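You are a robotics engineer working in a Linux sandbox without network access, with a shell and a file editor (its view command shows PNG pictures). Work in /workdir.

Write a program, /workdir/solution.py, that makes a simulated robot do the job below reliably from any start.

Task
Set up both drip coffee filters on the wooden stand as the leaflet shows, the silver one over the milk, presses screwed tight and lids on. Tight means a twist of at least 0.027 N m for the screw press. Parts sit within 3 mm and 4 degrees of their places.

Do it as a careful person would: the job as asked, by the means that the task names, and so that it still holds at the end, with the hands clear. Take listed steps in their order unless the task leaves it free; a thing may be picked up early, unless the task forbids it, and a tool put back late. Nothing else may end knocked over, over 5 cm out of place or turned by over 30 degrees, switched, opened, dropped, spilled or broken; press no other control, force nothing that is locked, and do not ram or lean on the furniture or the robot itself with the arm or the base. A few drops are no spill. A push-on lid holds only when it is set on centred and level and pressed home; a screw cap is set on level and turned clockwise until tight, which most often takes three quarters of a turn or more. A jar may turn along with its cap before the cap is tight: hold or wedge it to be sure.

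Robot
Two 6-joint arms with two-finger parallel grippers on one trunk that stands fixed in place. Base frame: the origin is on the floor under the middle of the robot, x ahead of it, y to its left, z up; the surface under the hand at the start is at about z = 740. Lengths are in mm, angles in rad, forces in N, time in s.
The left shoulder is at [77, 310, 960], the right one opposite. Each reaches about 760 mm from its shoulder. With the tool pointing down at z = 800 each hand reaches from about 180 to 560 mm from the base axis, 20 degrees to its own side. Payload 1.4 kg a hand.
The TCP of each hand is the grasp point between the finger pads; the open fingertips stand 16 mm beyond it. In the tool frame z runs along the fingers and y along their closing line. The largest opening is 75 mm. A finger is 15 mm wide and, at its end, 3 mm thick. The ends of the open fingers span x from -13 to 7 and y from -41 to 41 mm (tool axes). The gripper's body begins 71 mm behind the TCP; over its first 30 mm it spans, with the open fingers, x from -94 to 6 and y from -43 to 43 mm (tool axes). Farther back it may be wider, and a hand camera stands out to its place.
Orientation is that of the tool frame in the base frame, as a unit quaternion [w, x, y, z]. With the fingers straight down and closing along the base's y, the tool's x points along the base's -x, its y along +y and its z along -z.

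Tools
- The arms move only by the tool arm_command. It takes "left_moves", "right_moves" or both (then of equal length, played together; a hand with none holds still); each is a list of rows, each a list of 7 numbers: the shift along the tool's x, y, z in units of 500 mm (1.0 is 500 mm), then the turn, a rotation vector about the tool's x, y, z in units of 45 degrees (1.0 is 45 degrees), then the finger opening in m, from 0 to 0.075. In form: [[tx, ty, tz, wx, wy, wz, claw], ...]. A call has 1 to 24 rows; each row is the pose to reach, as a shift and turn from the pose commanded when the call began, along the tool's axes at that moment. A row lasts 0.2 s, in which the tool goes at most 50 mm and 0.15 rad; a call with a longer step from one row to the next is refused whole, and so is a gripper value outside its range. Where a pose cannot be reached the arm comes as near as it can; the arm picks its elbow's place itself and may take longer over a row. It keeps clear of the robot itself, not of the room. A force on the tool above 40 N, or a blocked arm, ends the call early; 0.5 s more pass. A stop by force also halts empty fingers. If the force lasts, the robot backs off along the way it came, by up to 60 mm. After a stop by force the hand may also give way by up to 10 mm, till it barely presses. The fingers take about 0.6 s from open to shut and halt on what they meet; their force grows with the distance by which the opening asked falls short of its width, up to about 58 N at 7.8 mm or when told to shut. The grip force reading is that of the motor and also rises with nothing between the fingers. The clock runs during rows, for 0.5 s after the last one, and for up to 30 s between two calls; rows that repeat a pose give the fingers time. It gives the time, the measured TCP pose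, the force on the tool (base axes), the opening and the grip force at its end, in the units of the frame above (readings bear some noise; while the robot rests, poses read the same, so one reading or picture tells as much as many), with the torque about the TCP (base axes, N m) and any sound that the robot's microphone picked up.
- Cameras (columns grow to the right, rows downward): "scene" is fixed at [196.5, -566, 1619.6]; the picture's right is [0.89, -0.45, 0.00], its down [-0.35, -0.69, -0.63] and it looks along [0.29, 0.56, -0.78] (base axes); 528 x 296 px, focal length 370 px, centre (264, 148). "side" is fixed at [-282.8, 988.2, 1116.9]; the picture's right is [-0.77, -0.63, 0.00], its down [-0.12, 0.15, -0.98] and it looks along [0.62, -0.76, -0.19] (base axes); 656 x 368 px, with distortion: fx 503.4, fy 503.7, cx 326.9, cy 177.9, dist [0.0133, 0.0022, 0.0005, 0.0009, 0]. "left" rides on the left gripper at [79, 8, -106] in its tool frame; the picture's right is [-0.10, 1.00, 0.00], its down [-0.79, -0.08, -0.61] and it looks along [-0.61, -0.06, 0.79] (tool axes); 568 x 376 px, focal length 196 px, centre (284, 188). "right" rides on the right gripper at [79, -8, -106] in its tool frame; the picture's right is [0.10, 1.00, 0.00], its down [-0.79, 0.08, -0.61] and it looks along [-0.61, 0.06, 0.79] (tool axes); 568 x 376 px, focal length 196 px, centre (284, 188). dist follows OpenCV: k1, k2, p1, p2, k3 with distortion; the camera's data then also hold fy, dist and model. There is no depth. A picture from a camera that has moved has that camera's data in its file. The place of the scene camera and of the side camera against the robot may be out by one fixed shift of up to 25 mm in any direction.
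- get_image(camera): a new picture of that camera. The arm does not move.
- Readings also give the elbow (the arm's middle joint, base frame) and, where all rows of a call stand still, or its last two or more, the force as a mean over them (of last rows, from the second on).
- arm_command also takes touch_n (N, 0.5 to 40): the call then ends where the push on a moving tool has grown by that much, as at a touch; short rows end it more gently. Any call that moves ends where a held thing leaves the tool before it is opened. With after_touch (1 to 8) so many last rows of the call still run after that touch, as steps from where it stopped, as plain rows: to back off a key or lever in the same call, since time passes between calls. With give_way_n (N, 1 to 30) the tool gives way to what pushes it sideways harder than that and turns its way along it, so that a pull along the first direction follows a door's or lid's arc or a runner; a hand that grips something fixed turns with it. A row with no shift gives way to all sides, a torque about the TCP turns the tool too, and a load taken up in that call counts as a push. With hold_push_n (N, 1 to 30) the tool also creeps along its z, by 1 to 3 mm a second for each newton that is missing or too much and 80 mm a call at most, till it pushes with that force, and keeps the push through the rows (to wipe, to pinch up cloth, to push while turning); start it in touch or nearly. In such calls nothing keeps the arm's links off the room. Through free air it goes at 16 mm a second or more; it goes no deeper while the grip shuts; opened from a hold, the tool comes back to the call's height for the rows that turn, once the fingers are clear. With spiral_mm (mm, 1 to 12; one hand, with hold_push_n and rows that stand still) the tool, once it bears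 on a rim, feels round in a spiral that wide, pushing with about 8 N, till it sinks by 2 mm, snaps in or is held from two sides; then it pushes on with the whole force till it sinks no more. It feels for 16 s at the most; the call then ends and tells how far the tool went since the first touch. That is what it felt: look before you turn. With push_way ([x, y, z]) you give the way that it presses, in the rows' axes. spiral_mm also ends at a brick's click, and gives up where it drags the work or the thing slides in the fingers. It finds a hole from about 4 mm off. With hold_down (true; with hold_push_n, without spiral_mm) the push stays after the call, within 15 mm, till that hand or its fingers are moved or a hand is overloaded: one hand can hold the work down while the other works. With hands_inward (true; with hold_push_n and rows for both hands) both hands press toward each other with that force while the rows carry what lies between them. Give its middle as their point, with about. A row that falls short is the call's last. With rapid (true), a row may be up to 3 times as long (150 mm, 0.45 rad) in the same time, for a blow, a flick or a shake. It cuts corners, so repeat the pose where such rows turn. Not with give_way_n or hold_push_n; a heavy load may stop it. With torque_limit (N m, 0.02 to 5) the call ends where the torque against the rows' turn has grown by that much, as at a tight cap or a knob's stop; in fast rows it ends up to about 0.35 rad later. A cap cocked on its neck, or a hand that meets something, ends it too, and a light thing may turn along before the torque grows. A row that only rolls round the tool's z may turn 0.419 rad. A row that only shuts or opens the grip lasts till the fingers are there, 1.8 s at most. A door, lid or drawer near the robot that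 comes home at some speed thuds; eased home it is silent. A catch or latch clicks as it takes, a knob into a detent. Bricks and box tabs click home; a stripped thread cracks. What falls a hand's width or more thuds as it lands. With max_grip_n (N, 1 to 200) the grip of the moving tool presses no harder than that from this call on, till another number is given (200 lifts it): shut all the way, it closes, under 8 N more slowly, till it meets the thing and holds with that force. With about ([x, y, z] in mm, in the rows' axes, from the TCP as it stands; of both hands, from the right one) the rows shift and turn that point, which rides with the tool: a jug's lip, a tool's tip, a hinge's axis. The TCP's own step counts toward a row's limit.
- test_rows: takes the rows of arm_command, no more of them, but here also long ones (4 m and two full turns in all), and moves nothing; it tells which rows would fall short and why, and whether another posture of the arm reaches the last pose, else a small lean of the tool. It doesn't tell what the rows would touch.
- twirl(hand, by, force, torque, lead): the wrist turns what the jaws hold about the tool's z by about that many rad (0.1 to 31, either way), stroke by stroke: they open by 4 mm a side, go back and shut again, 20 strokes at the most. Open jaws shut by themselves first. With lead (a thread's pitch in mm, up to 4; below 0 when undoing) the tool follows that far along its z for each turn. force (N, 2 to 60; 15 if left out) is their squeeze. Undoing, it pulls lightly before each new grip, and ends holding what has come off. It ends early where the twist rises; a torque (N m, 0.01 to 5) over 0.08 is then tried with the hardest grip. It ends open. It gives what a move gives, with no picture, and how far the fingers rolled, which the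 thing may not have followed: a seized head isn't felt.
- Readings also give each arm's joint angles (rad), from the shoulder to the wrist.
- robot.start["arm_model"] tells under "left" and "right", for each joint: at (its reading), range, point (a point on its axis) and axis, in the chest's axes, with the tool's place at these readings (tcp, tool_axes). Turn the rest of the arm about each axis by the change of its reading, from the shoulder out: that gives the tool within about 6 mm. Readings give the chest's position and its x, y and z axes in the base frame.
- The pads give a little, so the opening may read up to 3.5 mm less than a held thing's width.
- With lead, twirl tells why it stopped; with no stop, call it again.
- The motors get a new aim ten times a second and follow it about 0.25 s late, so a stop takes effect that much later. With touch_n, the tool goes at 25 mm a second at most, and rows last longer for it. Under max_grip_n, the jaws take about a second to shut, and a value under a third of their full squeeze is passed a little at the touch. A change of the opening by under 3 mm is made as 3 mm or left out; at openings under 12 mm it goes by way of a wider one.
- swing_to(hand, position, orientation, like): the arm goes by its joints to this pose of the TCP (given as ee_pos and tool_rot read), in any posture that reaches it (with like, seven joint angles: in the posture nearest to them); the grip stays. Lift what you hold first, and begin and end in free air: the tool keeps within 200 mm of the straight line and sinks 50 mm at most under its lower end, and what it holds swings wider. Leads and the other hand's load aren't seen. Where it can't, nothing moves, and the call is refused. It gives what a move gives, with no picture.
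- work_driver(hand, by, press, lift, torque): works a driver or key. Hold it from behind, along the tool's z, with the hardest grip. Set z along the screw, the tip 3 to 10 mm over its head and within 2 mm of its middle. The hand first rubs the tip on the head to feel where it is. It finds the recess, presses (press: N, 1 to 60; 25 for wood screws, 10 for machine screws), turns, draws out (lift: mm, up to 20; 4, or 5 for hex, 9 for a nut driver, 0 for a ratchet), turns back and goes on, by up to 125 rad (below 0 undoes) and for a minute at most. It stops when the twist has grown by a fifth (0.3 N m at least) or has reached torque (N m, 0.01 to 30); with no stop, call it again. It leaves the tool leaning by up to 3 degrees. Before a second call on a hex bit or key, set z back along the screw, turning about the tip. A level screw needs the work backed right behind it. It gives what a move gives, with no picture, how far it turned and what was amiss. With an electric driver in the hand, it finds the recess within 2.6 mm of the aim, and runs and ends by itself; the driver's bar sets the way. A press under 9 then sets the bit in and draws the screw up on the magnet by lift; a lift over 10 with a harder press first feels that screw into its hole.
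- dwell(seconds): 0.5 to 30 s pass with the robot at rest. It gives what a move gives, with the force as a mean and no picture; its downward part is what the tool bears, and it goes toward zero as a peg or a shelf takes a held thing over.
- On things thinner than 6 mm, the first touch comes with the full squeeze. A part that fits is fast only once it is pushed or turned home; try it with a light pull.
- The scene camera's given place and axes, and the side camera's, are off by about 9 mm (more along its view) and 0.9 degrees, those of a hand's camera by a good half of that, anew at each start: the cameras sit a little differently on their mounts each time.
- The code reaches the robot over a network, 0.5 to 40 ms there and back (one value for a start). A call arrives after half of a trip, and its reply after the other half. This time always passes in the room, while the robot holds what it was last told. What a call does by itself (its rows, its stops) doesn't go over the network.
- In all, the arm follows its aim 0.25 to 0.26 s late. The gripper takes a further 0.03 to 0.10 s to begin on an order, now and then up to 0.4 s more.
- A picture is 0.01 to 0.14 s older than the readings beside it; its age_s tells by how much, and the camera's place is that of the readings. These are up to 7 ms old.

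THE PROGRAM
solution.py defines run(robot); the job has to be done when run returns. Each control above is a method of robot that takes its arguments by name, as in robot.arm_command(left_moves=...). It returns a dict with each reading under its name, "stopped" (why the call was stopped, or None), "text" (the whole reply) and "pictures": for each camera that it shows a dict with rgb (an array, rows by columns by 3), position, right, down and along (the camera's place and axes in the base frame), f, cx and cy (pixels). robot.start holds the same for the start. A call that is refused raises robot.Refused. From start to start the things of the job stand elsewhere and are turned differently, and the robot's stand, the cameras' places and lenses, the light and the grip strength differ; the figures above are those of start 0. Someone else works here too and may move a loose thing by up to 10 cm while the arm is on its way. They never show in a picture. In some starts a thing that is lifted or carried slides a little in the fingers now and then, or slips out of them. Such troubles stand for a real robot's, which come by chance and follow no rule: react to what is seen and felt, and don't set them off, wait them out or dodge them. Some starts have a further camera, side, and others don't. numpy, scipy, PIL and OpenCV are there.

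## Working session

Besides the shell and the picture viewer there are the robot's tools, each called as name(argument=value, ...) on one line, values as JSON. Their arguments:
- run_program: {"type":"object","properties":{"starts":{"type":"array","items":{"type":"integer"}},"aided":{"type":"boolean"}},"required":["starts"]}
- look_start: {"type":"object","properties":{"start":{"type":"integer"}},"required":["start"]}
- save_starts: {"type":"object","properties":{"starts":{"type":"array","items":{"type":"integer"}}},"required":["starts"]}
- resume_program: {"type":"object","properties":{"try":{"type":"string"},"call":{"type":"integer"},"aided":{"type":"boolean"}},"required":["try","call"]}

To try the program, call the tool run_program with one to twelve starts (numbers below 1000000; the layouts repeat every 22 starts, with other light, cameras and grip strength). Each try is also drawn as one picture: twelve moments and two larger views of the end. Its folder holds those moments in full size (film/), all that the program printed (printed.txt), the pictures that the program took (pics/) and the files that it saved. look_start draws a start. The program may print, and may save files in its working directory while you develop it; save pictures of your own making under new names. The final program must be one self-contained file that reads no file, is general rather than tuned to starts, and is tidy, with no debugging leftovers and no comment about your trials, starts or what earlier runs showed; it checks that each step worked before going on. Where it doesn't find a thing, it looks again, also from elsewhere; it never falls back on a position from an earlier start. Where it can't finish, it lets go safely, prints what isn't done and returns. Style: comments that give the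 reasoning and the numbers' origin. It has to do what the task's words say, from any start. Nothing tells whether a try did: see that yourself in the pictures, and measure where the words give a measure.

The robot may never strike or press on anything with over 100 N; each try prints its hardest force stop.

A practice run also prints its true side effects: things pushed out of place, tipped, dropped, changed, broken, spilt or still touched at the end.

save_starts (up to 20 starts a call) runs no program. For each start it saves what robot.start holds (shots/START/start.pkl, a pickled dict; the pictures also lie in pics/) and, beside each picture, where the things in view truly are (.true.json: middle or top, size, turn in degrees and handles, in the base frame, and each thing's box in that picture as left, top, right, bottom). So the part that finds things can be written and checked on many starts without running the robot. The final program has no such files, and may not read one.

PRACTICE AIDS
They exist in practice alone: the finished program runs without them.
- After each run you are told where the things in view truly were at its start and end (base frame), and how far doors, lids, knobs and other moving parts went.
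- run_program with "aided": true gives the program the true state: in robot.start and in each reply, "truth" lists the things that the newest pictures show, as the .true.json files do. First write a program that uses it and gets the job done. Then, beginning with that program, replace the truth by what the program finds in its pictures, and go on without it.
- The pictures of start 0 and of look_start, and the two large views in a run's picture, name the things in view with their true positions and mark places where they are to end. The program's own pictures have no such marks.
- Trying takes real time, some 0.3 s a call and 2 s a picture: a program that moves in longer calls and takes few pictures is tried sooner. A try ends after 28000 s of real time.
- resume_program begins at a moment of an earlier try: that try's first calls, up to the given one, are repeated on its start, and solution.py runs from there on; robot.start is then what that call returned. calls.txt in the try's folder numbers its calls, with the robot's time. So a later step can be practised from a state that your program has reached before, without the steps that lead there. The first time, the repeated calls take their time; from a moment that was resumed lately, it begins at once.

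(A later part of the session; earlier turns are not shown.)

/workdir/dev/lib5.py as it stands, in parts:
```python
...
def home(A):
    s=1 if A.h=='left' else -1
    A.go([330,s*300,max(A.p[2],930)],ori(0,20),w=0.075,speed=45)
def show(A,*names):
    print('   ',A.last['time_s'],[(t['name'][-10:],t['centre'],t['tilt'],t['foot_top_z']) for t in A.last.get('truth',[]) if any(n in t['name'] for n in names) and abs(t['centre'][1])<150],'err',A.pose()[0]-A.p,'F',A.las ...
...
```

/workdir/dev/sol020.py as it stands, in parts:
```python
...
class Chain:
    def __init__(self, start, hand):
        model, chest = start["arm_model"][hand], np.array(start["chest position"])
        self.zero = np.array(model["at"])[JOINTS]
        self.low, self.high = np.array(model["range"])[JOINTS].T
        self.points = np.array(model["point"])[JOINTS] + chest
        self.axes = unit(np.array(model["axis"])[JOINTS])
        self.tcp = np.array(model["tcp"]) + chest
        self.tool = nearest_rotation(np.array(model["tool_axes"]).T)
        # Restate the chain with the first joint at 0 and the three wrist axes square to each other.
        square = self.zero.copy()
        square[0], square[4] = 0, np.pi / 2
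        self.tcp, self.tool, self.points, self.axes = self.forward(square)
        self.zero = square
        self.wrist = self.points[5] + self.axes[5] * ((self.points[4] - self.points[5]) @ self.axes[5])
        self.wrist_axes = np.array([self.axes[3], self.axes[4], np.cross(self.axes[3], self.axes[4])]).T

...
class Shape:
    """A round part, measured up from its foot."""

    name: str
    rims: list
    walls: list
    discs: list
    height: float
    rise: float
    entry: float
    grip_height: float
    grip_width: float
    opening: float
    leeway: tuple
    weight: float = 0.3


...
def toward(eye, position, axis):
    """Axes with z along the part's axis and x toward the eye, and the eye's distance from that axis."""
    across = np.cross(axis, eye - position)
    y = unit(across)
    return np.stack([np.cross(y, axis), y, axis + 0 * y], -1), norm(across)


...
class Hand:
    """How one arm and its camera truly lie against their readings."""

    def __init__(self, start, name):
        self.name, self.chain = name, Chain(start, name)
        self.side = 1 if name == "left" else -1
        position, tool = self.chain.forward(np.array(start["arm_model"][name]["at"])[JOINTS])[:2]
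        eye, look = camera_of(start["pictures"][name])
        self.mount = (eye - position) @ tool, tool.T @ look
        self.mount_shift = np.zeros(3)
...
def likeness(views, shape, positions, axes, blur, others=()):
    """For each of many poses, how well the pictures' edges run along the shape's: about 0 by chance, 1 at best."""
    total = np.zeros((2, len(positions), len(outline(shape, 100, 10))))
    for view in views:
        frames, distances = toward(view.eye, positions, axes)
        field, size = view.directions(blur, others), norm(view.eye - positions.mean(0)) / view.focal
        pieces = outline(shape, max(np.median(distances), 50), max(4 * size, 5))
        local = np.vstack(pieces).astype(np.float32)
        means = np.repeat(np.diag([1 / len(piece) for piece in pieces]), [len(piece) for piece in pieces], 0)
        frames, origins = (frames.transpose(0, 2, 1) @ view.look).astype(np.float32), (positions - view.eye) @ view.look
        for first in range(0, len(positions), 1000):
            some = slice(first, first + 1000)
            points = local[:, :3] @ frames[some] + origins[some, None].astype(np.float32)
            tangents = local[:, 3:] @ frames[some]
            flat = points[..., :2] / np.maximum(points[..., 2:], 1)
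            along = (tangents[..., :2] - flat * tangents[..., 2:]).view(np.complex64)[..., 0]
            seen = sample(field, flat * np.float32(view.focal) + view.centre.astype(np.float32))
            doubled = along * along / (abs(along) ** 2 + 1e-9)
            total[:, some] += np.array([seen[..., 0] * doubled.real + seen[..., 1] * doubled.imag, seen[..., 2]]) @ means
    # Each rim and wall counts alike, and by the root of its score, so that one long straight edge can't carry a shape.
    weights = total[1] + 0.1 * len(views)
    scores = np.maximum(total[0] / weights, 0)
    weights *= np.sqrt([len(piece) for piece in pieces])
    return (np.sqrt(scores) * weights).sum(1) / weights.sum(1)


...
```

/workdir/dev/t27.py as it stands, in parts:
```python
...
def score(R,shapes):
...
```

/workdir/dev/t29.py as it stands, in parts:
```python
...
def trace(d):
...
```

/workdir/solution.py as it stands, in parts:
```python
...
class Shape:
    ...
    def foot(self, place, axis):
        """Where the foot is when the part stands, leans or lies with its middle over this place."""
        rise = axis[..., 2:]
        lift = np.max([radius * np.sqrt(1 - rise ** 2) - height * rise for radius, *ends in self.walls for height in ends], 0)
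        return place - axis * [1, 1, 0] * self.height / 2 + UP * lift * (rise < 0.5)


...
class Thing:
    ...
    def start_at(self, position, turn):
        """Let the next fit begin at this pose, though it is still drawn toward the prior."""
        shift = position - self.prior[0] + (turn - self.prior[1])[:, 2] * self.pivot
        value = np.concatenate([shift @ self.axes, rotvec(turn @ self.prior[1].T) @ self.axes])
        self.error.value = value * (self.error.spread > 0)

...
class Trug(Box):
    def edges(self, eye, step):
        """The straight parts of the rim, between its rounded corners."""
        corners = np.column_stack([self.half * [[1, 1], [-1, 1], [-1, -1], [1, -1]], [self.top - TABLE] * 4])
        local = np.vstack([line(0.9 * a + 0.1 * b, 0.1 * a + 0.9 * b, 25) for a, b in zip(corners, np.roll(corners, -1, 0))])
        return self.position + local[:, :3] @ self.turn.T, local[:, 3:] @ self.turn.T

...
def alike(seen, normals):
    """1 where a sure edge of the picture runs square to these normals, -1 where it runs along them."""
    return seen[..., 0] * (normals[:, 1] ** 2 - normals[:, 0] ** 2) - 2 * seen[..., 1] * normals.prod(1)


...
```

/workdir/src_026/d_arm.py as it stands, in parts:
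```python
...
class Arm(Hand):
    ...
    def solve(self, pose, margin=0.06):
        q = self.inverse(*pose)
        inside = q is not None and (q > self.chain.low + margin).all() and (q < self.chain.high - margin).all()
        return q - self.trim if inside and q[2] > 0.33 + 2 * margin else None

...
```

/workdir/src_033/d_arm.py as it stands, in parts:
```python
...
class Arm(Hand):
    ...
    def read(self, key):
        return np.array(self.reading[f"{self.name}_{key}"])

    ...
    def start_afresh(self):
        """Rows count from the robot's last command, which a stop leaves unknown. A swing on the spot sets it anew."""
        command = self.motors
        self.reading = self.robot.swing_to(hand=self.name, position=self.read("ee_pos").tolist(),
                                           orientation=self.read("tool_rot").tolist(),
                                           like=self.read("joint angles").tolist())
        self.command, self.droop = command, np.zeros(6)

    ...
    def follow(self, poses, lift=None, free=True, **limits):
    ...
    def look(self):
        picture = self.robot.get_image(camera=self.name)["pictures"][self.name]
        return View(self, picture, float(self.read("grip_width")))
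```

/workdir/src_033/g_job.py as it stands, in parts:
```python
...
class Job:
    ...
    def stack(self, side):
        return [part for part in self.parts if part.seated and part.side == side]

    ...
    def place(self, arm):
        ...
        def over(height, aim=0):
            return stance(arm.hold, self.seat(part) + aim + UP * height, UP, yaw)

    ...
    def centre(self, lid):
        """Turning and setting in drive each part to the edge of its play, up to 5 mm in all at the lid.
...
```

```bash
cd /workdir; cat > src/a_geometry.py <<'EOF'
"""Set up two drip coffee filters on their wooden stand, as the leaflet shows.

The leaflet's order is kept: the glasses go into the stand's recesses, then come the saucers, the chambers, the screw
presses and the lids, the silver parts over the milk and the red ones over the empty tumbler.

Each part has only 1.5 mm of play in the one below it, while the fingertips lie 2 to 6 degrees and some mm from where
they are read. So the work is guided by the hands' cameras:

1. Both hands take pictures of the table. The stand serves as a target of known size to calibrate arms and cameras,
   and each part is found by fitting its outline to the edges in all pictures at once.
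2. Arm and hold are chosen so that one grip serves to take a part and to set it in; failing that, it is put down
   in between and taken anew.
3. On the way in, each picture shows the held part and its seat together, so the arm's errors cancel. After letting
   go, another picture checks that the part sits home.
4. A press is screwed by one hand, which bears down on it so that friction keeps the stack from turning along.
5. After any setback the hands are freed, the table is searched anew, and the work goes on from what is seen.

Lengths are in mm, forces in N and joint angles in rad; yaw, tilt and lean are in degrees. A pose is a position and a
rotation matrix in the base frame. The sizes of the things and of the hand are measured from pictures of them.
"""

import contextlib
import copy
import itertools
from dataclasses import dataclass, replace

import cv2
import numpy as np

# ---------------------------------------------------------------------------------------------------------------------
# Geometry
# ---------------------------------------------------------------------------------------------------------------------

UP = np.array([0.0, 0.0, 1.0])
# The arm has six joints; the third of its seven readings belongs to none and stays 0.
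JOINTS = [0, 1, 3, 4, 5, 6]


def norm(vector):
    return np.linalg.norm(vector, axis=-1)


def unit(vector):
    return vector / (norm(vector)[..., None] + 1e-12)


def grid(*steps):
    """All combinations of these values, one to a row."""
    return np.stack(np.meshgrid(*steps, indexing="ij"), -1).reshape(-1, len(steps))


def rot(vector):
    """The matrix of a rotation vector."""
    return cv2.Rodrigues(np.asarray(vector, float))[0]


def rotvec(matrix):
    """The rotation vector of a matrix."""
    skew = np.array([matrix[2, 1] - matrix[1, 2], matrix[0, 2] - matrix[2, 0], matrix[1, 0] - matrix[0, 1]]) / 2
    sine = norm(skew)
    return skew if sine < 1e-9 else skew * np.arctan2(sine, (np.trace(matrix) - 1) / 2) / sine


def nearest_rotation(matrix):
    """Axes are given rounded; this makes them square to each other again."""
    u, _, v = np.linalg.svd(matrix)
    return u @ v


def leaning(axis):
    """The shortest turn that takes the vertical to this axis."""
    return rot(unit(np.cross(UP, axis)) * np.arccos(np.clip(axis[2], -1, 1)))


def facing(yaw, tilt):
    """The tool pointing down, tipped forward by tilt and headed along yaw, its jaws level."""
    return rot(UP * np.radians(yaw)) @ rot([0, -np.radians(tilt), 0]) @ np.diag([-1.0, 1.0, -1.0])


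def slides(directions):
    """Shifts along these directions as twists: the motion of the origin, then the turn."""
    return np.hstack([directions, np.zeros_like(directions)])


def turns(points, directions):
    """Turns about the axes through these points as twists."""
    return np.hstack([np.cross(points, directions), directions])


def line(start, end, count):
    """So many rows of a point and its tangent along a straight line."""
    share = (np.arange(count) + 0.5)[:, None] / count
    return np.hstack([start + share * np.subtract(end, start), np.tile(unit(np.subtract(end, start)), (count, 1))])


def arc(radius, height, start, end, count):
    """So many rows of a point and its tangent along a level arc round the z axis."""
    angle = start + (end - start) * (np.arange(count) + 0.5) / count
    c, s, zero = np.cos(angle), np.sin(angle), np.zeros(count)
    return np.array([radius * c, radius * s, zero + height, -s, c, zero]).T


def ring(radius, height, count):
    """So many points all round a level circle."""
    return arc(radius, height, 0, 2 * np.pi, count)[:, :3]


def tipped(lean, count):
    """So many axes all round, each this far off the vertical."""
    return ring(np.sin(np.radians(lean)), np.cos(np.radians(lean)), count)


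def beyond(a, b):
    """The distance from a square corner, from the distances outside of its two faces; below 0 inside."""
    return np.hypot(np.maximum(a, 0), np.maximum(b, 0)) + np.minimum(np.maximum(a, b), 0)


class Chain:
    """One arm's joints as the robot's own model has them: yaw, shoulder, elbow, and the wrist's pitch, swing, roll."""

    def __init__(self, start, hand):
        model, chest = start["arm_model"][hand], np.array(start["chest position"])
        self.zero = np.array(model["at"])[JOINTS]
        self.low, self.high = np.array(model["range"])[JOINTS].T
        self.points = np.array(model["point"])[JOINTS] + chest
        self.axes = unit(np.array(model["axis"])[JOINTS])
        self.tcp = np.array(model["tcp"]) + chest
        self.tool = nearest_rotation(np.array(model["tool_axes"]).T)
        # Restate the chain with the first joint at 0 and the three wrist axes square to each other.
        square = self.zero.copy()
        square[0], square[4] = 0, np.pi / 2
        self.tcp, self.tool, self.points, self.axes = self.forward(square)
        self.zero = square
        self.wrist = self.points[5] + self.axes[5] * ((self.points[4] - self.points[5]) @ self.axes[5])
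        self.wrist_axes = np.array([self.axes[3], self.axes[4], np.cross(self.axes[3], self.axes[4])]).T

    def forward(self, q):
        """The tool's pose at these joint angles, then a point on each joint's axis and each axis."""
        turn, shift, points, axes = np.eye(3), np.zeros(3), [], []
        for point, axis, angle in zip(self.points, self.axes, q - self.zero):
            points.append(turn @ point + shift)
            axes.append(turn @ axis)
            turn = turn @ rot(axis * angle)
            shift = points[-1] - turn @ point
        return turn @ self.tcp + shift, turn @ self.tool, np.array(points), np.array(axes)

    def inverse(self, position, tool, bend=(-np.inf, np.inf)):
        """The joint angles for this pose, or for the nearest one with the elbow's angle inside of bend."""
        def flat(vector):
            return complex(vector[2], vector[0])

        turn = tool @ self.tool.T
        wrist = position + turn @ (self.wrist - self.tcp) - self.points[0]
        yaw = np.arctan2(wrist[1], wrist[0])
        back = rot(-UP * yaw)
        m = self.wrist_axes.T @ back @ turn @ self.wrist_axes
        pitch, swing, roll = np.arctan2(-m[1, 2], m[2, 2]), np.arcsin(m[0, 2]), np.arctan2(m[0, 1], m[0, 0])
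        # Upper arm and forearm make a triangle in the arm's plane, written here in complex numbers z + ix.
        upper, fore = flat(self.points[2] - self.points[1]), flat(self.points[3] - self.points[2])
        goal = flat(back @ wrist + self.points[0] - self.points[1])
        goal -= flat(self.wrist - self.points[3]) * np.exp(1j * pitch)
        cosine = (abs(goal) ** 2 - abs(upper) ** 2 - abs(fore) ** 2) / (2 * abs(upper) * abs(fore))
        elbow = np.clip(np.arccos(np.clip(cosine, -1, 1)) - np.angle(fore / upper), *(bend - self.zero[2]))
        shoulder = np.angle(goal / (upper + fore * np.exp(1j * elbow)))
        return self.zero + [yaw * self.axes[0, 2], shoulder, elbow, pitch - shoulder - elbow, swing, roll]
EOF
cat > src/b_things.py <<'EOF'


# ---------------------------------------------------------------------------------------------------------------------
# The things on the table, and the hand
# ---------------------------------------------------------------------------------------------------------------------

# The table's height is given. The parts are laid out on two boards, 8 mm thick.
TABLE = 740.0
BOARD = 748.0
# The stand is 230 x 120 x 21 mm. Its recesses are 10 mm deep and lie 60 mm to either side of its middle.
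STAND_HALF = np.array([115.0, 60.0])
STAND_TOP = 761.0
RECESS_FLOOR = 751.0
RECESS_RADIUS = 29.4
RECESS_AT = 60.0
# The washing trug beside the boards is 300 x 235 x 85 mm.
TRUG_HALF = np.array([150, 117.5])
TRUG_RIM = 825.0
# Which part of a rim shows as an edge: all of it, or the part toward or away from the camera.
ALL, NEAR, FAR = 0, 1, -1


@dataclass(eq=False)
class Shape:
    """A round part, measured up from its foot."""

    name: str
    rims: list           # radius, height and side of each circular edge
    walls: list          # radius, lower and upper height of each cylinder that it is made of
    discs: list          # radius and height of each face that hides what lies behind it
    height: float
    rise: float          # how far its foot sits over the foot of the part that carries it
    entry: float         # how far its foot then lies under that part's rim
    grip_height: float   # where the pads take it, with the fingertips clear of any flange and of its seat
    grip_width: float    # what the jaws read there
    opening: float       # the jaws' opening on the way there: some mm wider, yet narrow enough to pass the neighbours
    leeway: tuple        # how far the pads may miss that spot, across and along the axis
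    sure: float          # the least score of a find on the table: over what look-alikes get, under what the part gets
    plain: float         # the same for its agreement with a close picture of its seat
    weight: float = 0.3

    @property
    def radius(self):
        return max(wall[0] for wall in self.walls)

    def foot(self, place, axis):
        """Where the foot is when the part stands, leans or lies with its middle over this place."""
        rise = axis[..., 2:]
        lifts = [radius * np.sqrt(1 - rise ** 2) - height * rise for radius, *ends in self.walls for height in ends]
        return place - axis * [1, 1, 0] * self.height / 2 + UP * np.max(lifts, 0) * (rise < 0.5)


GLASS = Shape("glass", rims=[(28.2, 82, ALL), (24.6, 82, ALL), (27.5, 0.5, NEAR)], walls=[(28, 0, 82)], discs=[],
              height=82, rise=0, entry=10, grip_height=58, grip_width=55.5, opening=70, leeway=(3, 5),
              sure=0.24, plain=0.45, weight=1.6)
SAUCER = Shape("saucer", rims=[(40, 8, FAR), (39.7, 6.4, NEAR), (27.5, 17, FAR), (29.3, 17, NEAR), (29.2, 8.3, NEAR)],
               walls=[(23.5, 0, 6), (40, 6, 8), (29.3, 8, 17)], discs=[(40, 7)],
               height=17, rise=76, entry=6, grip_height=15.5, grip_width=58.8, opening=72, leeway=(3, 2.3),
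               sure=0.41, plain=0.6)
CHAMBER = Shape("chamber", rims=[(24.1, 52, ALL), (25.7, 0.4, NEAR)], walls=[(26, 0, 52)], discs=[(26, 0)],
                height=52, rise=8, entry=9, grip_height=34, grip_width=51.5, opening=65, leeway=(3, 4),
                sure=0.43, plain=0.56)
PRESS = Shape("press", rims=[(21.8, 2, FAR), (21.8, 0, NEAR), (6.8, 33, FAR)],
              walls=[(22, 0, 2), (4.4, 2, 21), (7, 21, 33)], discs=[(22, 1), (7, 32)],
              height=33, rise=21, entry=31, grip_height=28.5, grip_width=13.8, opening=23, leeway=(2.5, 2.3),
              sure=0.29, plain=0.55)
LID = Shape("lid", rims=[(29, 7, FAR), (29, 6, NEAR), (6.2, 24.6, FAR), (6.4, 13.3, NEAR)],
            walls=[(22.5, 0, 6), (29, 6, 7), (6.5, 13, 25)], discs=[(28.6, 6.5), (18, 10), (6.5, 24)],
            height=25, rise=46, entry=6, grip_height=21.5, grip_width=12.8, opening=30, leeway=(2.5, 2.3),
            sure=0.39, plain=0.7)
# A saucer that has landed on its face is taken by its spigot.
UPTURNED = replace(SAUCER, rims=[(40, 11, FAR), (39.7, 9.4, NEAR), (23.3, 17, NEAR), (23.5, 11.3, NEAR)],
                   walls=[(29.3, 0, 9), (40, 9, 11), (23.5, 11, 17)], discs=[(40, 10)],
                   grip_height=18.5, grip_width=47, opening=62, leeway=(3, 1.5))
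# The knob of a press that has fallen over lies on the table, which stops the fingertips a few mm early.
TOPPLED = replace(PRESS, leeway=(5, 3))


def outline(shape, distance, step):
    """The edges of a shape seen from this distance along x, each as rows of a point and a tangent every step mm."""
    pieces = []
    for radius, height, side in shape.rims:
        graze = np.arccos(radius / max(distance, radius))
        start, end = {ALL: (0, 2 * np.pi), NEAR: (-graze, graze), FAR: (graze, 2 * np.pi - graze)}[side]
        pieces.append(arc(radius, height, start, end, int(np.ceil(radius * (end - start) / step))))
    for radius, low, high in shape.walls:
        # The sides of a lower wall are too few pixels long to count.
        if high - low > 7:
            x = radius ** 2 / max(distance, radius)
            for y in np.sqrt(radius ** 2 - x ** 2) * np.array([1, -1]):
                pieces.append(line([x, y, low], [x, y, high], int(np.ceil((high - low) / step))))
    return pieces


def toward(eye, position, axis):
    """Axes with z along the part's axis and x toward the eye, and the eye's distance from that axis."""
    across = np.cross(axis, eye - position)
    y = unit(across)
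    return np.stack([np.cross(y, axis), y, np.broadcast_to(axis, y.shape)], -1), norm(across)


class Unknown:
    """Numbers that the pictures refine: how far they now lie from their prior, and how far they are likely to."""

    def __init__(self, spread):
        self.spread = np.array(spread, float)
        self.value = np.zeros(len(self.spread))


class Thing:
    """Something on the table, with a pose that can be fitted to pictures."""

    # The share of its outline that lay on an edge in the last fit: 0.5 to 0.9 where it is, under 0.35 elsewhere.
    agreement = 0.0

    def __init__(self, position, turn):
        self.put(position, turn)

    def put(self, position, turn, spread=(0,) * 6, pivot=0.0):
        """Take this pose as the prior. By spread, it may shift along its axes and turn round them, pivot mm up."""
        self.prior, self.pivot, self.error = (np.array(position, float), turn), pivot, Unknown(spread)

    def loosen(self, spread):
        """Take the present pose as the prior."""
        self.put(self.position, self.turn, spread)

    def start_at(self, position, turn):
        """Let the next fit begin at this pose, though it is still drawn toward the prior."""
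        origin, axes = self.prior
        shift = position - origin + (turn - axes)[:, 2] * self.pivot
        self.error.value = np.concatenate([shift @ axes, rotvec(turn @ axes.T) @ axes]) * (self.error.spread > 0)

    @property
    def position(self):
        origin, axes = self.prior
        swing = (axes - self.turn)[:, 2] * self.pivot if self.pivot else 0
        return origin + axes @ self.error.value[:3] + swing

    @property
    def turn(self):
        axes = self.prior[1]
        return rot(axes @ self.error.value[3:]) @ axes

    def twists(self):
        """How it moves with each of its six errors."""
        axes = self.prior[1].T
        return np.vstack([slides(axes), turns(self.position + self.turn[:, 2] * self.pivot, axes)])


class Part(Thing):
    """A glass or a part of a filter. Its position is the middle of its foot."""

    def __init__(self, name, shape, position=(0, 0, 0), axis=UP):
        super().__init__(position, leaning(axis))
        self.name = name
        self.kind = self.shape = shape   # what it is, and what it looks like the way it rests
        self.side, self.below = 0, None  # its recess (1 or -1), and the part that is to carry it
        self.found = False
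        self.may_be_seated = False       # it has been on its way to its seat, so that is where to look first
        self.seated = self.askew = self.tight = False
        self.places_tried, self.ways_tried = [], []

    @property
    def axis(self):
        return self.turn[:, 2]

    @property
    def lean(self):
        return np.degrees(np.arccos(min(self.axis[2], 1)))

    @property
    def lies(self):
        return self.lean > 60

    @property
    def middle(self):
        return self.position + self.axis * self.shape.height / 2

    def edges(self, eye, step):
        """Points and tangents of its outline as seen from the eye."""
        frame, distance = toward(eye, self.position, self.axis)
        local = np.vstack(outline(self.shape, distance, step))
        return self.position + local[:, :3] @ frame.T, local[:, 3:] @ frame.T

    def distance(self, points):
        local = (points - self.position) @ self.turn
        out, up = norm(local[..., :2]), local[..., 2]
        return np.min([beyond(out - radius, np.maximum(low - up, up - high))
                       for radius, low, high in self.shape.walls], 0)

    def may_hide(self, eye, thing):
        """A quick test that spares the next one. Glass hides nothing, and no two parts span over 130 mm."""
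        aside = norm(np.cross(unit(thing.position - eye), self.position - eye))
        return self.shape is not GLASS and (aside < 130 or isinstance(thing, Stand))

    def hides(self, eye, points):
        """Whose way to the eye runs through a disc or a wall. These count a hair smaller, to spare their own rims."""
        hidden = np.zeros(len(points), bool)
        start, way = (points - self.position) @ self.turn, unit(eye - points) @ self.turn
        for radius, height in self.shape.discs:
            far = (height - start[:, 2]) / (way[:, 2] + 1e-9)
            hidden |= (far > 1) & (norm(start[:, :2] + far[:, None] * way[:, :2]) < radius - 0.5)
        a, b = (way[:, :2] ** 2).sum(1), (start[:, :2] * way[:, :2]).sum(1)
        for radius, low, high in self.shape.walls:
            square = b ** 2 - a * ((start[:, :2] ** 2).sum(1) - (radius - 0.3) ** 2)
            for sign in (1, -1):
                far = (sign * np.sqrt(abs(square)) - b) / a
                height = start[:, 2] + far * way[:, 2]
                hidden |= (square > 0) & (far > 1) & (height > low) & (height < high) & (far < norm(eye - points))
        return hidden


class Box(Thing):
    """An upright box, turned by heading (rad)."""

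    def __init__(self, centre, heading, half, top):
        super().__init__([*centre, TABLE], rot(UP * heading))
        self.half, self.top = np.array(half), top

    @property
    def corners(self):
        return self.half * [[1, 1], [-1, 1], [-1, -1], [1, -1]]

    def distance(self, points):
        outside = abs((points - self.position) @ self.turn)[..., :2] - self.half
        return beyond(beyond(outside[..., 0], outside[..., 1]), points[..., 2] - self.top)


class Trug(Box):
    def edges(self, eye, step):
        """The straight parts of the rim, between its rounded corners."""
        corners = np.column_stack([self.corners, [self.top - TABLE] * 4])
        local = np.vstack([line(0.9 * a + 0.1 * b, 0.1 * a + 0.9 * b, 25)
                           for a, b in zip(corners, np.roll(corners, -1, 0))])
        return self.position + local[:, :3] @ self.turn.T, local[:, 3:] @ self.turn.T

    def may_hide(self, eye, thing):
        return False


class Stand(Box):
    name = "stand"

    def __init__(self, centre, heading):
        super().__init__(centre, heading, STAND_HALF, STAND_TOP)

    def recess(self, side):
        return self.position + self.turn @ [side * RECESS_AT, 0, RECESS_FLOOR - TABLE]

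    def edges(self, eye, step):
        """The rims of the recesses, the top's edges, and the lower edges of the faces that are turned to the eye."""
        eye, top = (eye - self.position) @ self.turn, STAND_TOP - TABLE
        pieces = [arc(RECESS_RADIUS, top, 0, 2 * np.pi, int(185 / step)) + [x, 0, 0, 0, 0, 0]
                  for x in (RECESS_AT, -RECESS_AT)]
        for a, b in zip(self.corners, np.roll(self.corners, -1, 0)):
            faces_eye = (eye[:2] - a) @ unit(a + b) > 0
            # The shadow at the foot puts the lower edge about 1 mm up.
            for height in (top, 1.2) if faces_eye else (top,):
                pieces.append(line([*a, height], [*b, height], int(norm(b - a) / step / 2)))
        local = np.vstack(pieces)
        return self.position + local[:, :3] @ self.turn.T, local[:, 3:] @ self.turn.T

    def may_hide(self, eye, thing):
        return thing is not self

    def hides(self, eye, points):
        """What lies down in a recess."""
        local = (points - self.position) @ self.turn
        return (abs(local[:, :2]) < STAND_HALF - 1).all(1) & (local[:, 2] < STAND_TOP - TABLE - 0.5)


# Where the robot won't let a hand go: the beam that carries its shoulders, and its trunk.
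BODY = [Box([0, 0], 0, [155, 480], 915), Box([0, 0], 0, [125, 130], 1500)]

# One finger in the tool frame, with y counted from its inner face: the two edges that its camera sees, and its hull.
FINGER_BACK = np.array([[6.5, 2.2, 13.5], [6.5, 7.1, -12.5], [6.5, 24.0, -52.0]])
FINGER_FACE = np.array([[-6.0, 0, 11.5], [-14.0, 0, 3.0], [-26.0, 0, -14.5]])
FINGER_HULL = np.array([[7, 0, 16], [7, 3, 16], [-8, 0, 16], [-8, 3, 16], [7, 8, -13], [7, 0, -62], [7, 27, -62],
                        [-62, 0, -62], [-62, 27, -62]], float)
PALM_HULL = np.array([[x, y, z] for x in (7, -94) for y in (-62, 62) for z in (-58, -130)], float)


def on_finger(points, side, opening):
    return (points + [0, opening / 2, 0]) * [1, side, 1]


def finger_edges(opening):
    pieces = []
    for side, edge in itertools.product((1, -1), (FINGER_BACK, FINGER_FACE)):
        corners = on_finger(edge, side, opening)
        pieces += [line(a, b, int(norm(b - a) / 3)) for a, b in zip(corners, corners[1:])]
    return np.vstack(pieces)


def hand_balls(opening):
    """The hand as balls in the tool frame, one row of x, y, z and radius each. The fingers are bare points."""
    finger = [[x, y, z, 0] for z in (16, 8, 0, -8, -16, -26, -36, -47, -58)
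              for x in np.linspace(7, np.interp(z, [-58, 16], [-60, -8]), 3)
              for y in (opening / 2, opening / 2 + np.interp(z, [-58, -13, 16], [26, 7.5, 3]))]
    rack = grid([-3, -30, -56, -83], [0, 25, opening / 2 + 22], [-72, -92], [11])
    half = np.vstack([finger, rack])
    body = grid([-44], [0], [-115, -150, -190, -230], [48])
    camera = [[30, 0, -125, 12], [55, 0, -122, 12], [85, 5, -113, 19], [85, -5, -113, 19]]
    return np.vstack([half, half * [1, -1, 1, 1], body, camera])
EOF
cat > src/c_vision.py <<'EOF'


# ---------------------------------------------------------------------------------------------------------------------
# Fitting outlines to pictures
# ---------------------------------------------------------------------------------------------------------------------

# How far an arm is likely to lie from its readings for good: its three big joints (rad), its wrist's three (the given
# 2 to 6 degrees), the place of its shoulder (mm), the place (mm) and the turn (rad) of its camera once that is fitted
# to the fingers, and the lean of its footing (rad).
ARM_SPREAD = [0.006] * 3 + [0.05] * 3 + [15] * 3 + [0.5] * 3 + [0.006] * 3 + [0.015] * 2
# How far each joint may lie off on top of that in one picture, where one step of its encoder is 1.75 mrad.
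VIEW_SPREAD = np.array([0.003, 0.002, 0.002, 0.003, 0.003, 0.003])


def camera_of(picture):
    """The camera's place and axes as the readings have them."""
    axes = np.array([picture["right"], picture["down"], picture["along"]], float)
    return np.array(picture["position"], float), nearest_rotation(axes.T)


def sample(image, pixels):
    """The image's values between its pixels."""
    flat = (pixels.reshape(-1, 2) - 0.5).astype(np.float32)
    # remap takes at most 32767 rows or columns, so the list is folded.
    padded = np.vstack([flat, np.zeros((256 - len(flat) % 256, 2), np.float32)]).reshape(-1, 256, 2)
    values = cv2.remap(image, padded, None, cv2.INTER_LINEAR, borderMode=cv2.BORDER_REPLICATE)
    return values.reshape(padded.shape[0] * 256, -1)[:len(flat)].reshape(pixels.shape[:-1] + (values[0, 0].size,))


class Hand:
    """How one arm and its camera truly lie against their readings."""

    def __init__(self, start, name):
        self.name, self.chain = name, Chain(start, name)
        self.side = 1 if name == "left" else -1
        position, tool = self.chain.forward(np.array(start["arm_model"][name]["at"])[JOINTS])[:2]
        eye, look = camera_of(start["pictures"][name])
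        self.mount = (eye - position) @ tool, tool.T @ look
        self.mount_shift = np.zeros(3)
        self.error = Unknown(ARM_SPREAD)
        self.play = np.zeros(6)  # how far each link lags behind its motor

    def footing(self):
        """The turn and the shift of the whole arm."""
        turn, shoulder = rot([*self.error.value[15:], 0]), self.chain.points[0]
        return turn, self.error.value[6:9] + shoulder - turn @ shoulder

    def forward(self, q):
        turn, shift = self.footing()
        position, tool, points, axes = self.chain.forward(q + self.error.value[:6])
        return turn @ position + shift, turn @ tool, points @ turn.T + shift, axes @ turn.T

    def inverse(self, position, tool, **limits):
        turn, shift = self.footing()
        return self.chain.inverse((position - shift) @ turn, turn.T @ tool, **limits) - self.error.value[:6]

    def camera(self, position, tool):
        shift, turn = self.mount_shift + self.error.value[9:12], rot(self.error.value[12:15])
        return position + tool @ (self.mount[0] + shift), tool @ turn @ self.mount[1]


class View:
    """One picture by a hand's camera, with the pose that the hand truly had for it."""

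    def __init__(self, hand, picture, opening):
        self.hand, self.opening = hand, opening
        self.focal, self.centre = picture["f"], np.array([picture["cx"], picture["cy"]])
        self.image = cv2.GaussianBlur(picture["rgb"].astype(np.float32), (0, 0), 0.6)
        eye, look = camera_of(picture)
        tool = look @ hand.mount[1].T
        self.q = hand.chain.inverse(eye - tool @ hand.mount[0], tool) + hand.play
        self.error = Unknown(VIEW_SPREAD)
        self.in_hand = []
        self.update()
        self.mask_hand()

    def update(self):
        """Work out the poses of hand and camera, and how they move with each error, from the errors as they stand."""
        self.position, self.tool, points, axes = self.hand.forward(self.q + self.error.value)
        self.eye, self.look = self.hand.camera(self.position, self.tool)
        self.joint_twists = turns(points, axes)
        self.hand_twists = np.vstack([self.joint_twists, slides(np.eye(3)), slides(self.tool.T),
                                      turns(self.eye, self.tool.T), turns(points[0], np.eye(3)[:2])])

    def mask_hand(self):
        """Mark the pixels that the hand leaves free, keeping 3 away from it and from the picture's border."""
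        self.free, self.field = np.ones(self.image.shape[:2], np.uint8), None
        for hull in (PALM_HULL, on_finger(FINGER_HULL, 1, self.opening), on_finger(FINGER_HULL, -1, self.opening)):
            pixels = self.project(self.position + hull @ self.tool.T)[0]
            cv2.fillConvexPoly(self.free, cv2.convexHull(pixels.astype(np.int32)), 0)
        self.free = cv2.erode(self.free, np.ones((7, 7), np.uint8), borderValue=0)

    def project(self, points):
        """The points' pixels and depths."""
        local = (points - self.eye) @ self.look
        depth = np.maximum(local[..., 2], 1)
        return local[..., :2] / depth[..., None] * self.focal + self.centre, depth

    def ground(self, pixels, height):
        """The points at this height that the pixels show."""
        rays = np.hstack([(pixels - self.centre) / self.focal, np.ones((len(pixels), 1))]) @ self.look.T
        return self.eye + rays * ((height - self.eye[2]) / np.minimum(rays[:, 2], -1e-6))[:, None]

    def shows(self, pixels):
        index = np.clip(pixels, 0, np.array(self.free.shape[::-1]) - 1).astype(int)
        return self.free[index[..., 1], index[..., 0]] > 0

    def colours(self, points):
        """The colour at each point, and whether the picture shows it."""
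        pixels = self.project(points)[0]
        return sample(self.image, pixels), self.shows(pixels)

    def normals(self, points, tangents):
        """The pixels of an edge's points, and the picture's direction across the edge there."""
        pixels = self.project(points)[0]
        along = unit(self.project(points + 0.1 * tangents)[0] - pixels)
        return pixels, along[..., ::-1] * [1, -1]

    def find_edges(self, pixels, normals, reach):
        """Along each normal, the edge that is both strong and near, and its weight: a half at 8 grey levels."""
        steps = np.arange(-reach - 1, reach + 1.1, 0.5)
        lines = pixels[:, None] + normals[:, None] * steps[:, None]
        profile = sum(sample(self.image, lines + normals[:, None, ::-1] * [k, -k]) for k in (-1, 0, 1)) / 3
        slope = norm(profile[:, 2:] - profile[:, :-2])
        before, here, after, steps = slope[:, :-2], slope[:, 1:-1], slope[:, 2:], steps[2:-2]
        merit = ((here > before) & (here >= after)) * np.sqrt(here) * np.exp(-(steps / reach) ** 2)
        best = np.arange(len(pixels)), merit.argmax(1)
        # A parabola through the peak and its neighbours places it between the steps.
        bend = np.minimum(before[best] - 2 * here[best] + after[best], -1e-6)
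        offset = steps[best[1]] + 0.25 * (before[best] - after[best]) / bend
        strength = np.where(merit[best] > 0, here[best], 0)
        return pixels + normals * np.where(strength > 0, offset, 0)[:, None], strength ** 2 / (strength ** 2 + 8 ** 2)

    def directions(self, blur, blanked):
        """For each pixel the direction of the edge near it, as a doubled angle scaled by how sure it is, and the mask.

        Edges of any contrast well over the grain (6 grey levels a pixel) count alike, so glass does as well as paint.
        """
        if self.field is None:
            across, down = (cv2.Sobel(self.image, cv2.CV_32F, *way, scale=1 / 8) for way in ((1, 0), (0, 1)))
            xx, yy, xy = (across * across).sum(2), (down * down).sum(2), (across * down).sum(2)
            sure = self.free / (xx + yy + 6 ** 2)
            self.field = np.dstack([(yy - xx) * sure, -2 * xy * sure, self.free])
        field = self.field.copy()
        for thing in blanked:
            pixels, depth = self.project(thing.edges(self.eye, 8)[0])
            if depth.min() > 20:
                hull = cv2.convexHull(pixels.astype(np.int32))
                cv2.fillConvexPoly(field, hull, 0)
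                cv2.polylines(field, [hull], True, 0, 3)
        return cv2.GaussianBlur(field, (0, 0), blur)

    def misfit(self, points, targets, normals):
        """By how many pixels each point misses its edge, and how that changes with a twist of the point."""
        pixels, depth = self.project(points)
        inward = -((pixels - self.centre) * normals).sum(1, keepdims=True)
        pull = np.hstack([normals * self.focal, inward]) @ self.look.T / depth[:, None]
        return ((pixels - targets) * normals).sum(1), np.hstack([pull, np.cross(points, pull)])


def visible(view, thing, others):
    """The outline that the view can show, a point every 3.5 pixels: in the thing's axes, as pixels, and the normals."""
    points, tangents = thing.edges(view.eye, 3.5 * norm(view.eye - thing.position) / view.focal)
    pixels, normals = view.normals(points, tangents)
    keep = view.shows(pixels)
    for other in [*others, *view.in_hand]:
        if keep.any() and other.may_hide(view.eye, thing):
            keep &= ~other.hides(view.eye, points)
    return (points[keep] - thing.position) @ thing.turn, pixels[keep], normals[keep]


def match(view, thing, others, reach):
    """Pair the points of the thing's outline with edges up to reach pixels aside."""
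    local, pixels, normals = visible(view, thing, others)
    targets, weights = view.find_edges(pixels, normals, reach)
    return local, targets, normals, weights


def adjust(matches, owners, scales):
    """One Gauss-Newton step on the errors of these things, views and hands for each of the scales.

    An edge that misses by over scale pixels counts less and less. Neighbouring points err alike, so each is trusted
    only to twice the scale, or 2 pixels."""
    unknowns = [owner.error for owner in owners]
    ends = np.cumsum([len(unknown.value) for unknown in unknowns])
    where = {owner: np.arange(end - len(owner.error.value), end) for owner, end in zip(owners, ends)}
    stiffness = 1 / np.maximum(np.concatenate([unknown.spread for unknown in unknowns]), 1e-5) ** 2
    for scale in scales:
        normal = np.diag(stiffness)
        gradient = stiffness * np.concatenate([unknown.value for unknown in unknowns])
        for view, thing, local, targets, normals, weights in matches:
            miss, wrench = view.misfit(thing.position + local @ thing.turn.T, targets, normals)
            weights = weights / (1 + (miss / scale) ** 2) / (2 * min(scale, 1)) ** 2
            moves = {thing: thing.twists(), view: -view.joint_twists, view.hand: -view.hand_twists}
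            index = np.concatenate([where[owner] for owner in moves if owner in where])
            jacobian = wrench @ np.vstack([moves[owner] for owner in moves if owner in where]).T
            normal[np.ix_(index, index)] += (jacobian.T * weights) @ jacobian
            gradient[index] += jacobian.T @ (weights * miss)
        step = np.linalg.solve(normal, -gradient)
        for owner in owners:
            owner.error.value += step[where[owner]]
        for view in {found[0] for found in matches}:
            view.update()


def fit(views, things, reaches, others=(), also=(), still=False):
    """Draw the things' outlines onto the pictures' edges, looking fewer pixels aside each round, and rate the result.

    The others may hide them. The views and hands named in also are refined along. With still, nothing moves."""
    for reach in reaches:
        matches = [(view, thing, *match(view, thing, [*things, *others], reach)) for view in views for thing in things]
        matches = [found for found in matches if len(found[2])]
        adjust(matches, [*things, *also], [0.2 + reach / 6] * (0 if still else 3))
    hits = {thing: [] for thing in things}
    for view, thing, local, targets, normals, weights in matches:
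        miss = view.misfit(thing.position + local @ thing.turn.T, targets, normals)[0]
        hits[thing].extend(weights * np.exp(-miss ** 2 / 2))
    for thing in things:
        thing.agreement = np.mean(hits[thing] or [0.0])


def alike(seen, normals):
    """1 where a sure edge of the picture runs square to these normals, -1 where it runs along them."""
    return seen[..., 0] * (normals[:, 1] ** 2 - normals[:, 0] ** 2) - 2 * seen[..., 1] * normals.prod(1)


def register(view, things, others, owners, span=14):
    """Slide the things' whole outline by up to span pixels to where it fits best, and let the owners' errors follow.

    A rim has look-alikes a few pixels away, which would catch a search that begins edge by edge."""
    outlines = [visible(view, thing, [*things, *others]) for thing in things]
    pixels, normals = (np.vstack([found[k] for found in outlines]) for k in (1, 2))
    shifts = grid(*[np.arange(-span, span + 1.0)] * 2)
    seen = sample(view.directions(1.0, ()), pixels + shifts[:, None])
    # Points that crowd share their weight, or else a rim seen edge-on would cling to any straight line behind it.
    weights = 1 / np.exp(-(norm(pixels[:, None] - pixels) / 4) ** 2).sum(1)
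    # Of two fits that are alike, the nearer is the likelier: 10 pixels cost 5 % of a full score.
    scores = alike(seen, normals) @ weights - 0.05 * weights.sum() * (norm(shifts) / 10) ** 2
    shift = shifts[scores.argmax()]
    adjust([(view, thing, local, pixels + shift, normals, np.ones(len(local)))
            for thing, (local, pixels, normals) in zip(things, outlines)], owners, (30, 30))


def likeness(views, shape, positions, axes, blur, blanked=()):
    """For each of many poses, how well the pictures' edges run along the shape's: about 0 by chance, 1 at best."""
    total = np.zeros((2, len(positions), len(outline(shape, 100, 10))))
    for view in views:
        frames, distances = toward(view.eye, positions, axes)
        field, pixel = view.directions(blur, blanked), norm(view.eye - positions.mean(0)) / view.focal
        pieces = outline(shape, max(np.median(distances), 50), max(4 * pixel, 5))
        local = np.vstack(pieces).astype(np.float32)
        means = np.repeat(np.diag([1 / len(piece) for piece in pieces]), [len(piece) for piece in pieces], 0)
        to_camera = (frames.transpose(0, 2, 1) @ view.look).astype(np.float32)
        origins = ((positions - view.eye) @ view.look).astype(np.float32)
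        # A thousand poses at a time keep the arrays small.
        for some in (slice(first, first + 1000) for first in range(0, len(positions), 1000)):
            points, tangents = local[:, :3] @ to_camera[some] + origins[some, None], local[:, 3:] @ to_camera[some]
            flat = points[..., :2] / np.maximum(points[..., 2:], 1)
            seen = sample(field, flat * np.float32(view.focal) + view.centre.astype(np.float32))
            if shape is TOPPLED:
                # With its foot toward the camera, a press hides its stem and its knob behind its disc.
                eyes = (view.eye - positions[some])[:, None] @ frames[some]
                crossings = local[:, :3] + (eyes - local[:, :3]) * local[:, 2:3] / (local[:, 2:3] - eyes[..., 2:])
                seen[(eyes[..., 2] < 0) & (local[:, 2] > 2) & (norm(crossings) < shape.radius)] = 0
            # Squaring a complex number doubles its angle.
            along = (tangents[..., :2] - flat * tangents[..., 2:]).view(np.complex64)[..., 0]
            doubled = along * along / (abs(along) ** 2 + 1e-9)
            agrees = seen[..., 0] * doubled.real + seen[..., 1] * doubled.imag
            total[:, some] += np.array([agrees, seen[..., 2]]) @ means
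    # A piece that few views show counts less. Each counts by the roots of its score and of its length, so that one
    # long straight edge can't carry a shape.
    weights = total[1] + 0.1 * len(views)
    scores = np.maximum(total[0] / weights, 0)
    weights *= np.sqrt([len(piece) for piece in pieces])
    return (np.sqrt(scores) * weights).sum(1) / weights.sum(1)


def fit_camera_mount(views):
    """Shift the camera on its mount till the fingers lie where these pictures, all with one opening, have them."""
    # The fingers are dark in every picture and the background in few, so each pixel's second brightest parts them.
    merged = copy.copy(views[0])
    merged.image = np.sort([view.image.max(2) for view in views], 0)[-2]
    edges = finger_edges(merged.opening)
    points, tangents = merged.position + edges[:, :3] @ merged.tool.T, edges[:, 3:] @ merged.tool.T

    def contrast(shift):
        pixels, normals = merged.normals(points - merged.tool @ shift, tangents)
        return abs(sample(merged.image, pixels + 2 * normals) - sample(merged.image, pixels - 2 * normals)).sum()

    # The camera sits about 5 mm off, and more along its view; 18 mm each way covers that three times over.
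    shift = max(grid(*[np.arange(-18, 19, 3.0)] * 3), key=contrast)
    for reach in (5, 3, 2, 2):
        pixels, normals = merged.normals(points - merged.tool @ shift, tangents)
        targets, weights = merged.find_edges(pixels, normals, reach)
        miss, wrench = merged.misfit(points - merged.tool @ shift, targets, normals)
        weights = np.sqrt(weights / (1 + (miss / (reach / 4)) ** 2))
        shift += np.linalg.lstsq(wrench[:, :3] @ merged.tool * weights[:, None], miss * weights, rcond=None)[0]
    merged.hand.mount_shift = shift
    for view in views:
        view.update()
        view.mask_hand()
EOF
cat /tmp/a.txt | tail -3
```

```text
(no output)
```

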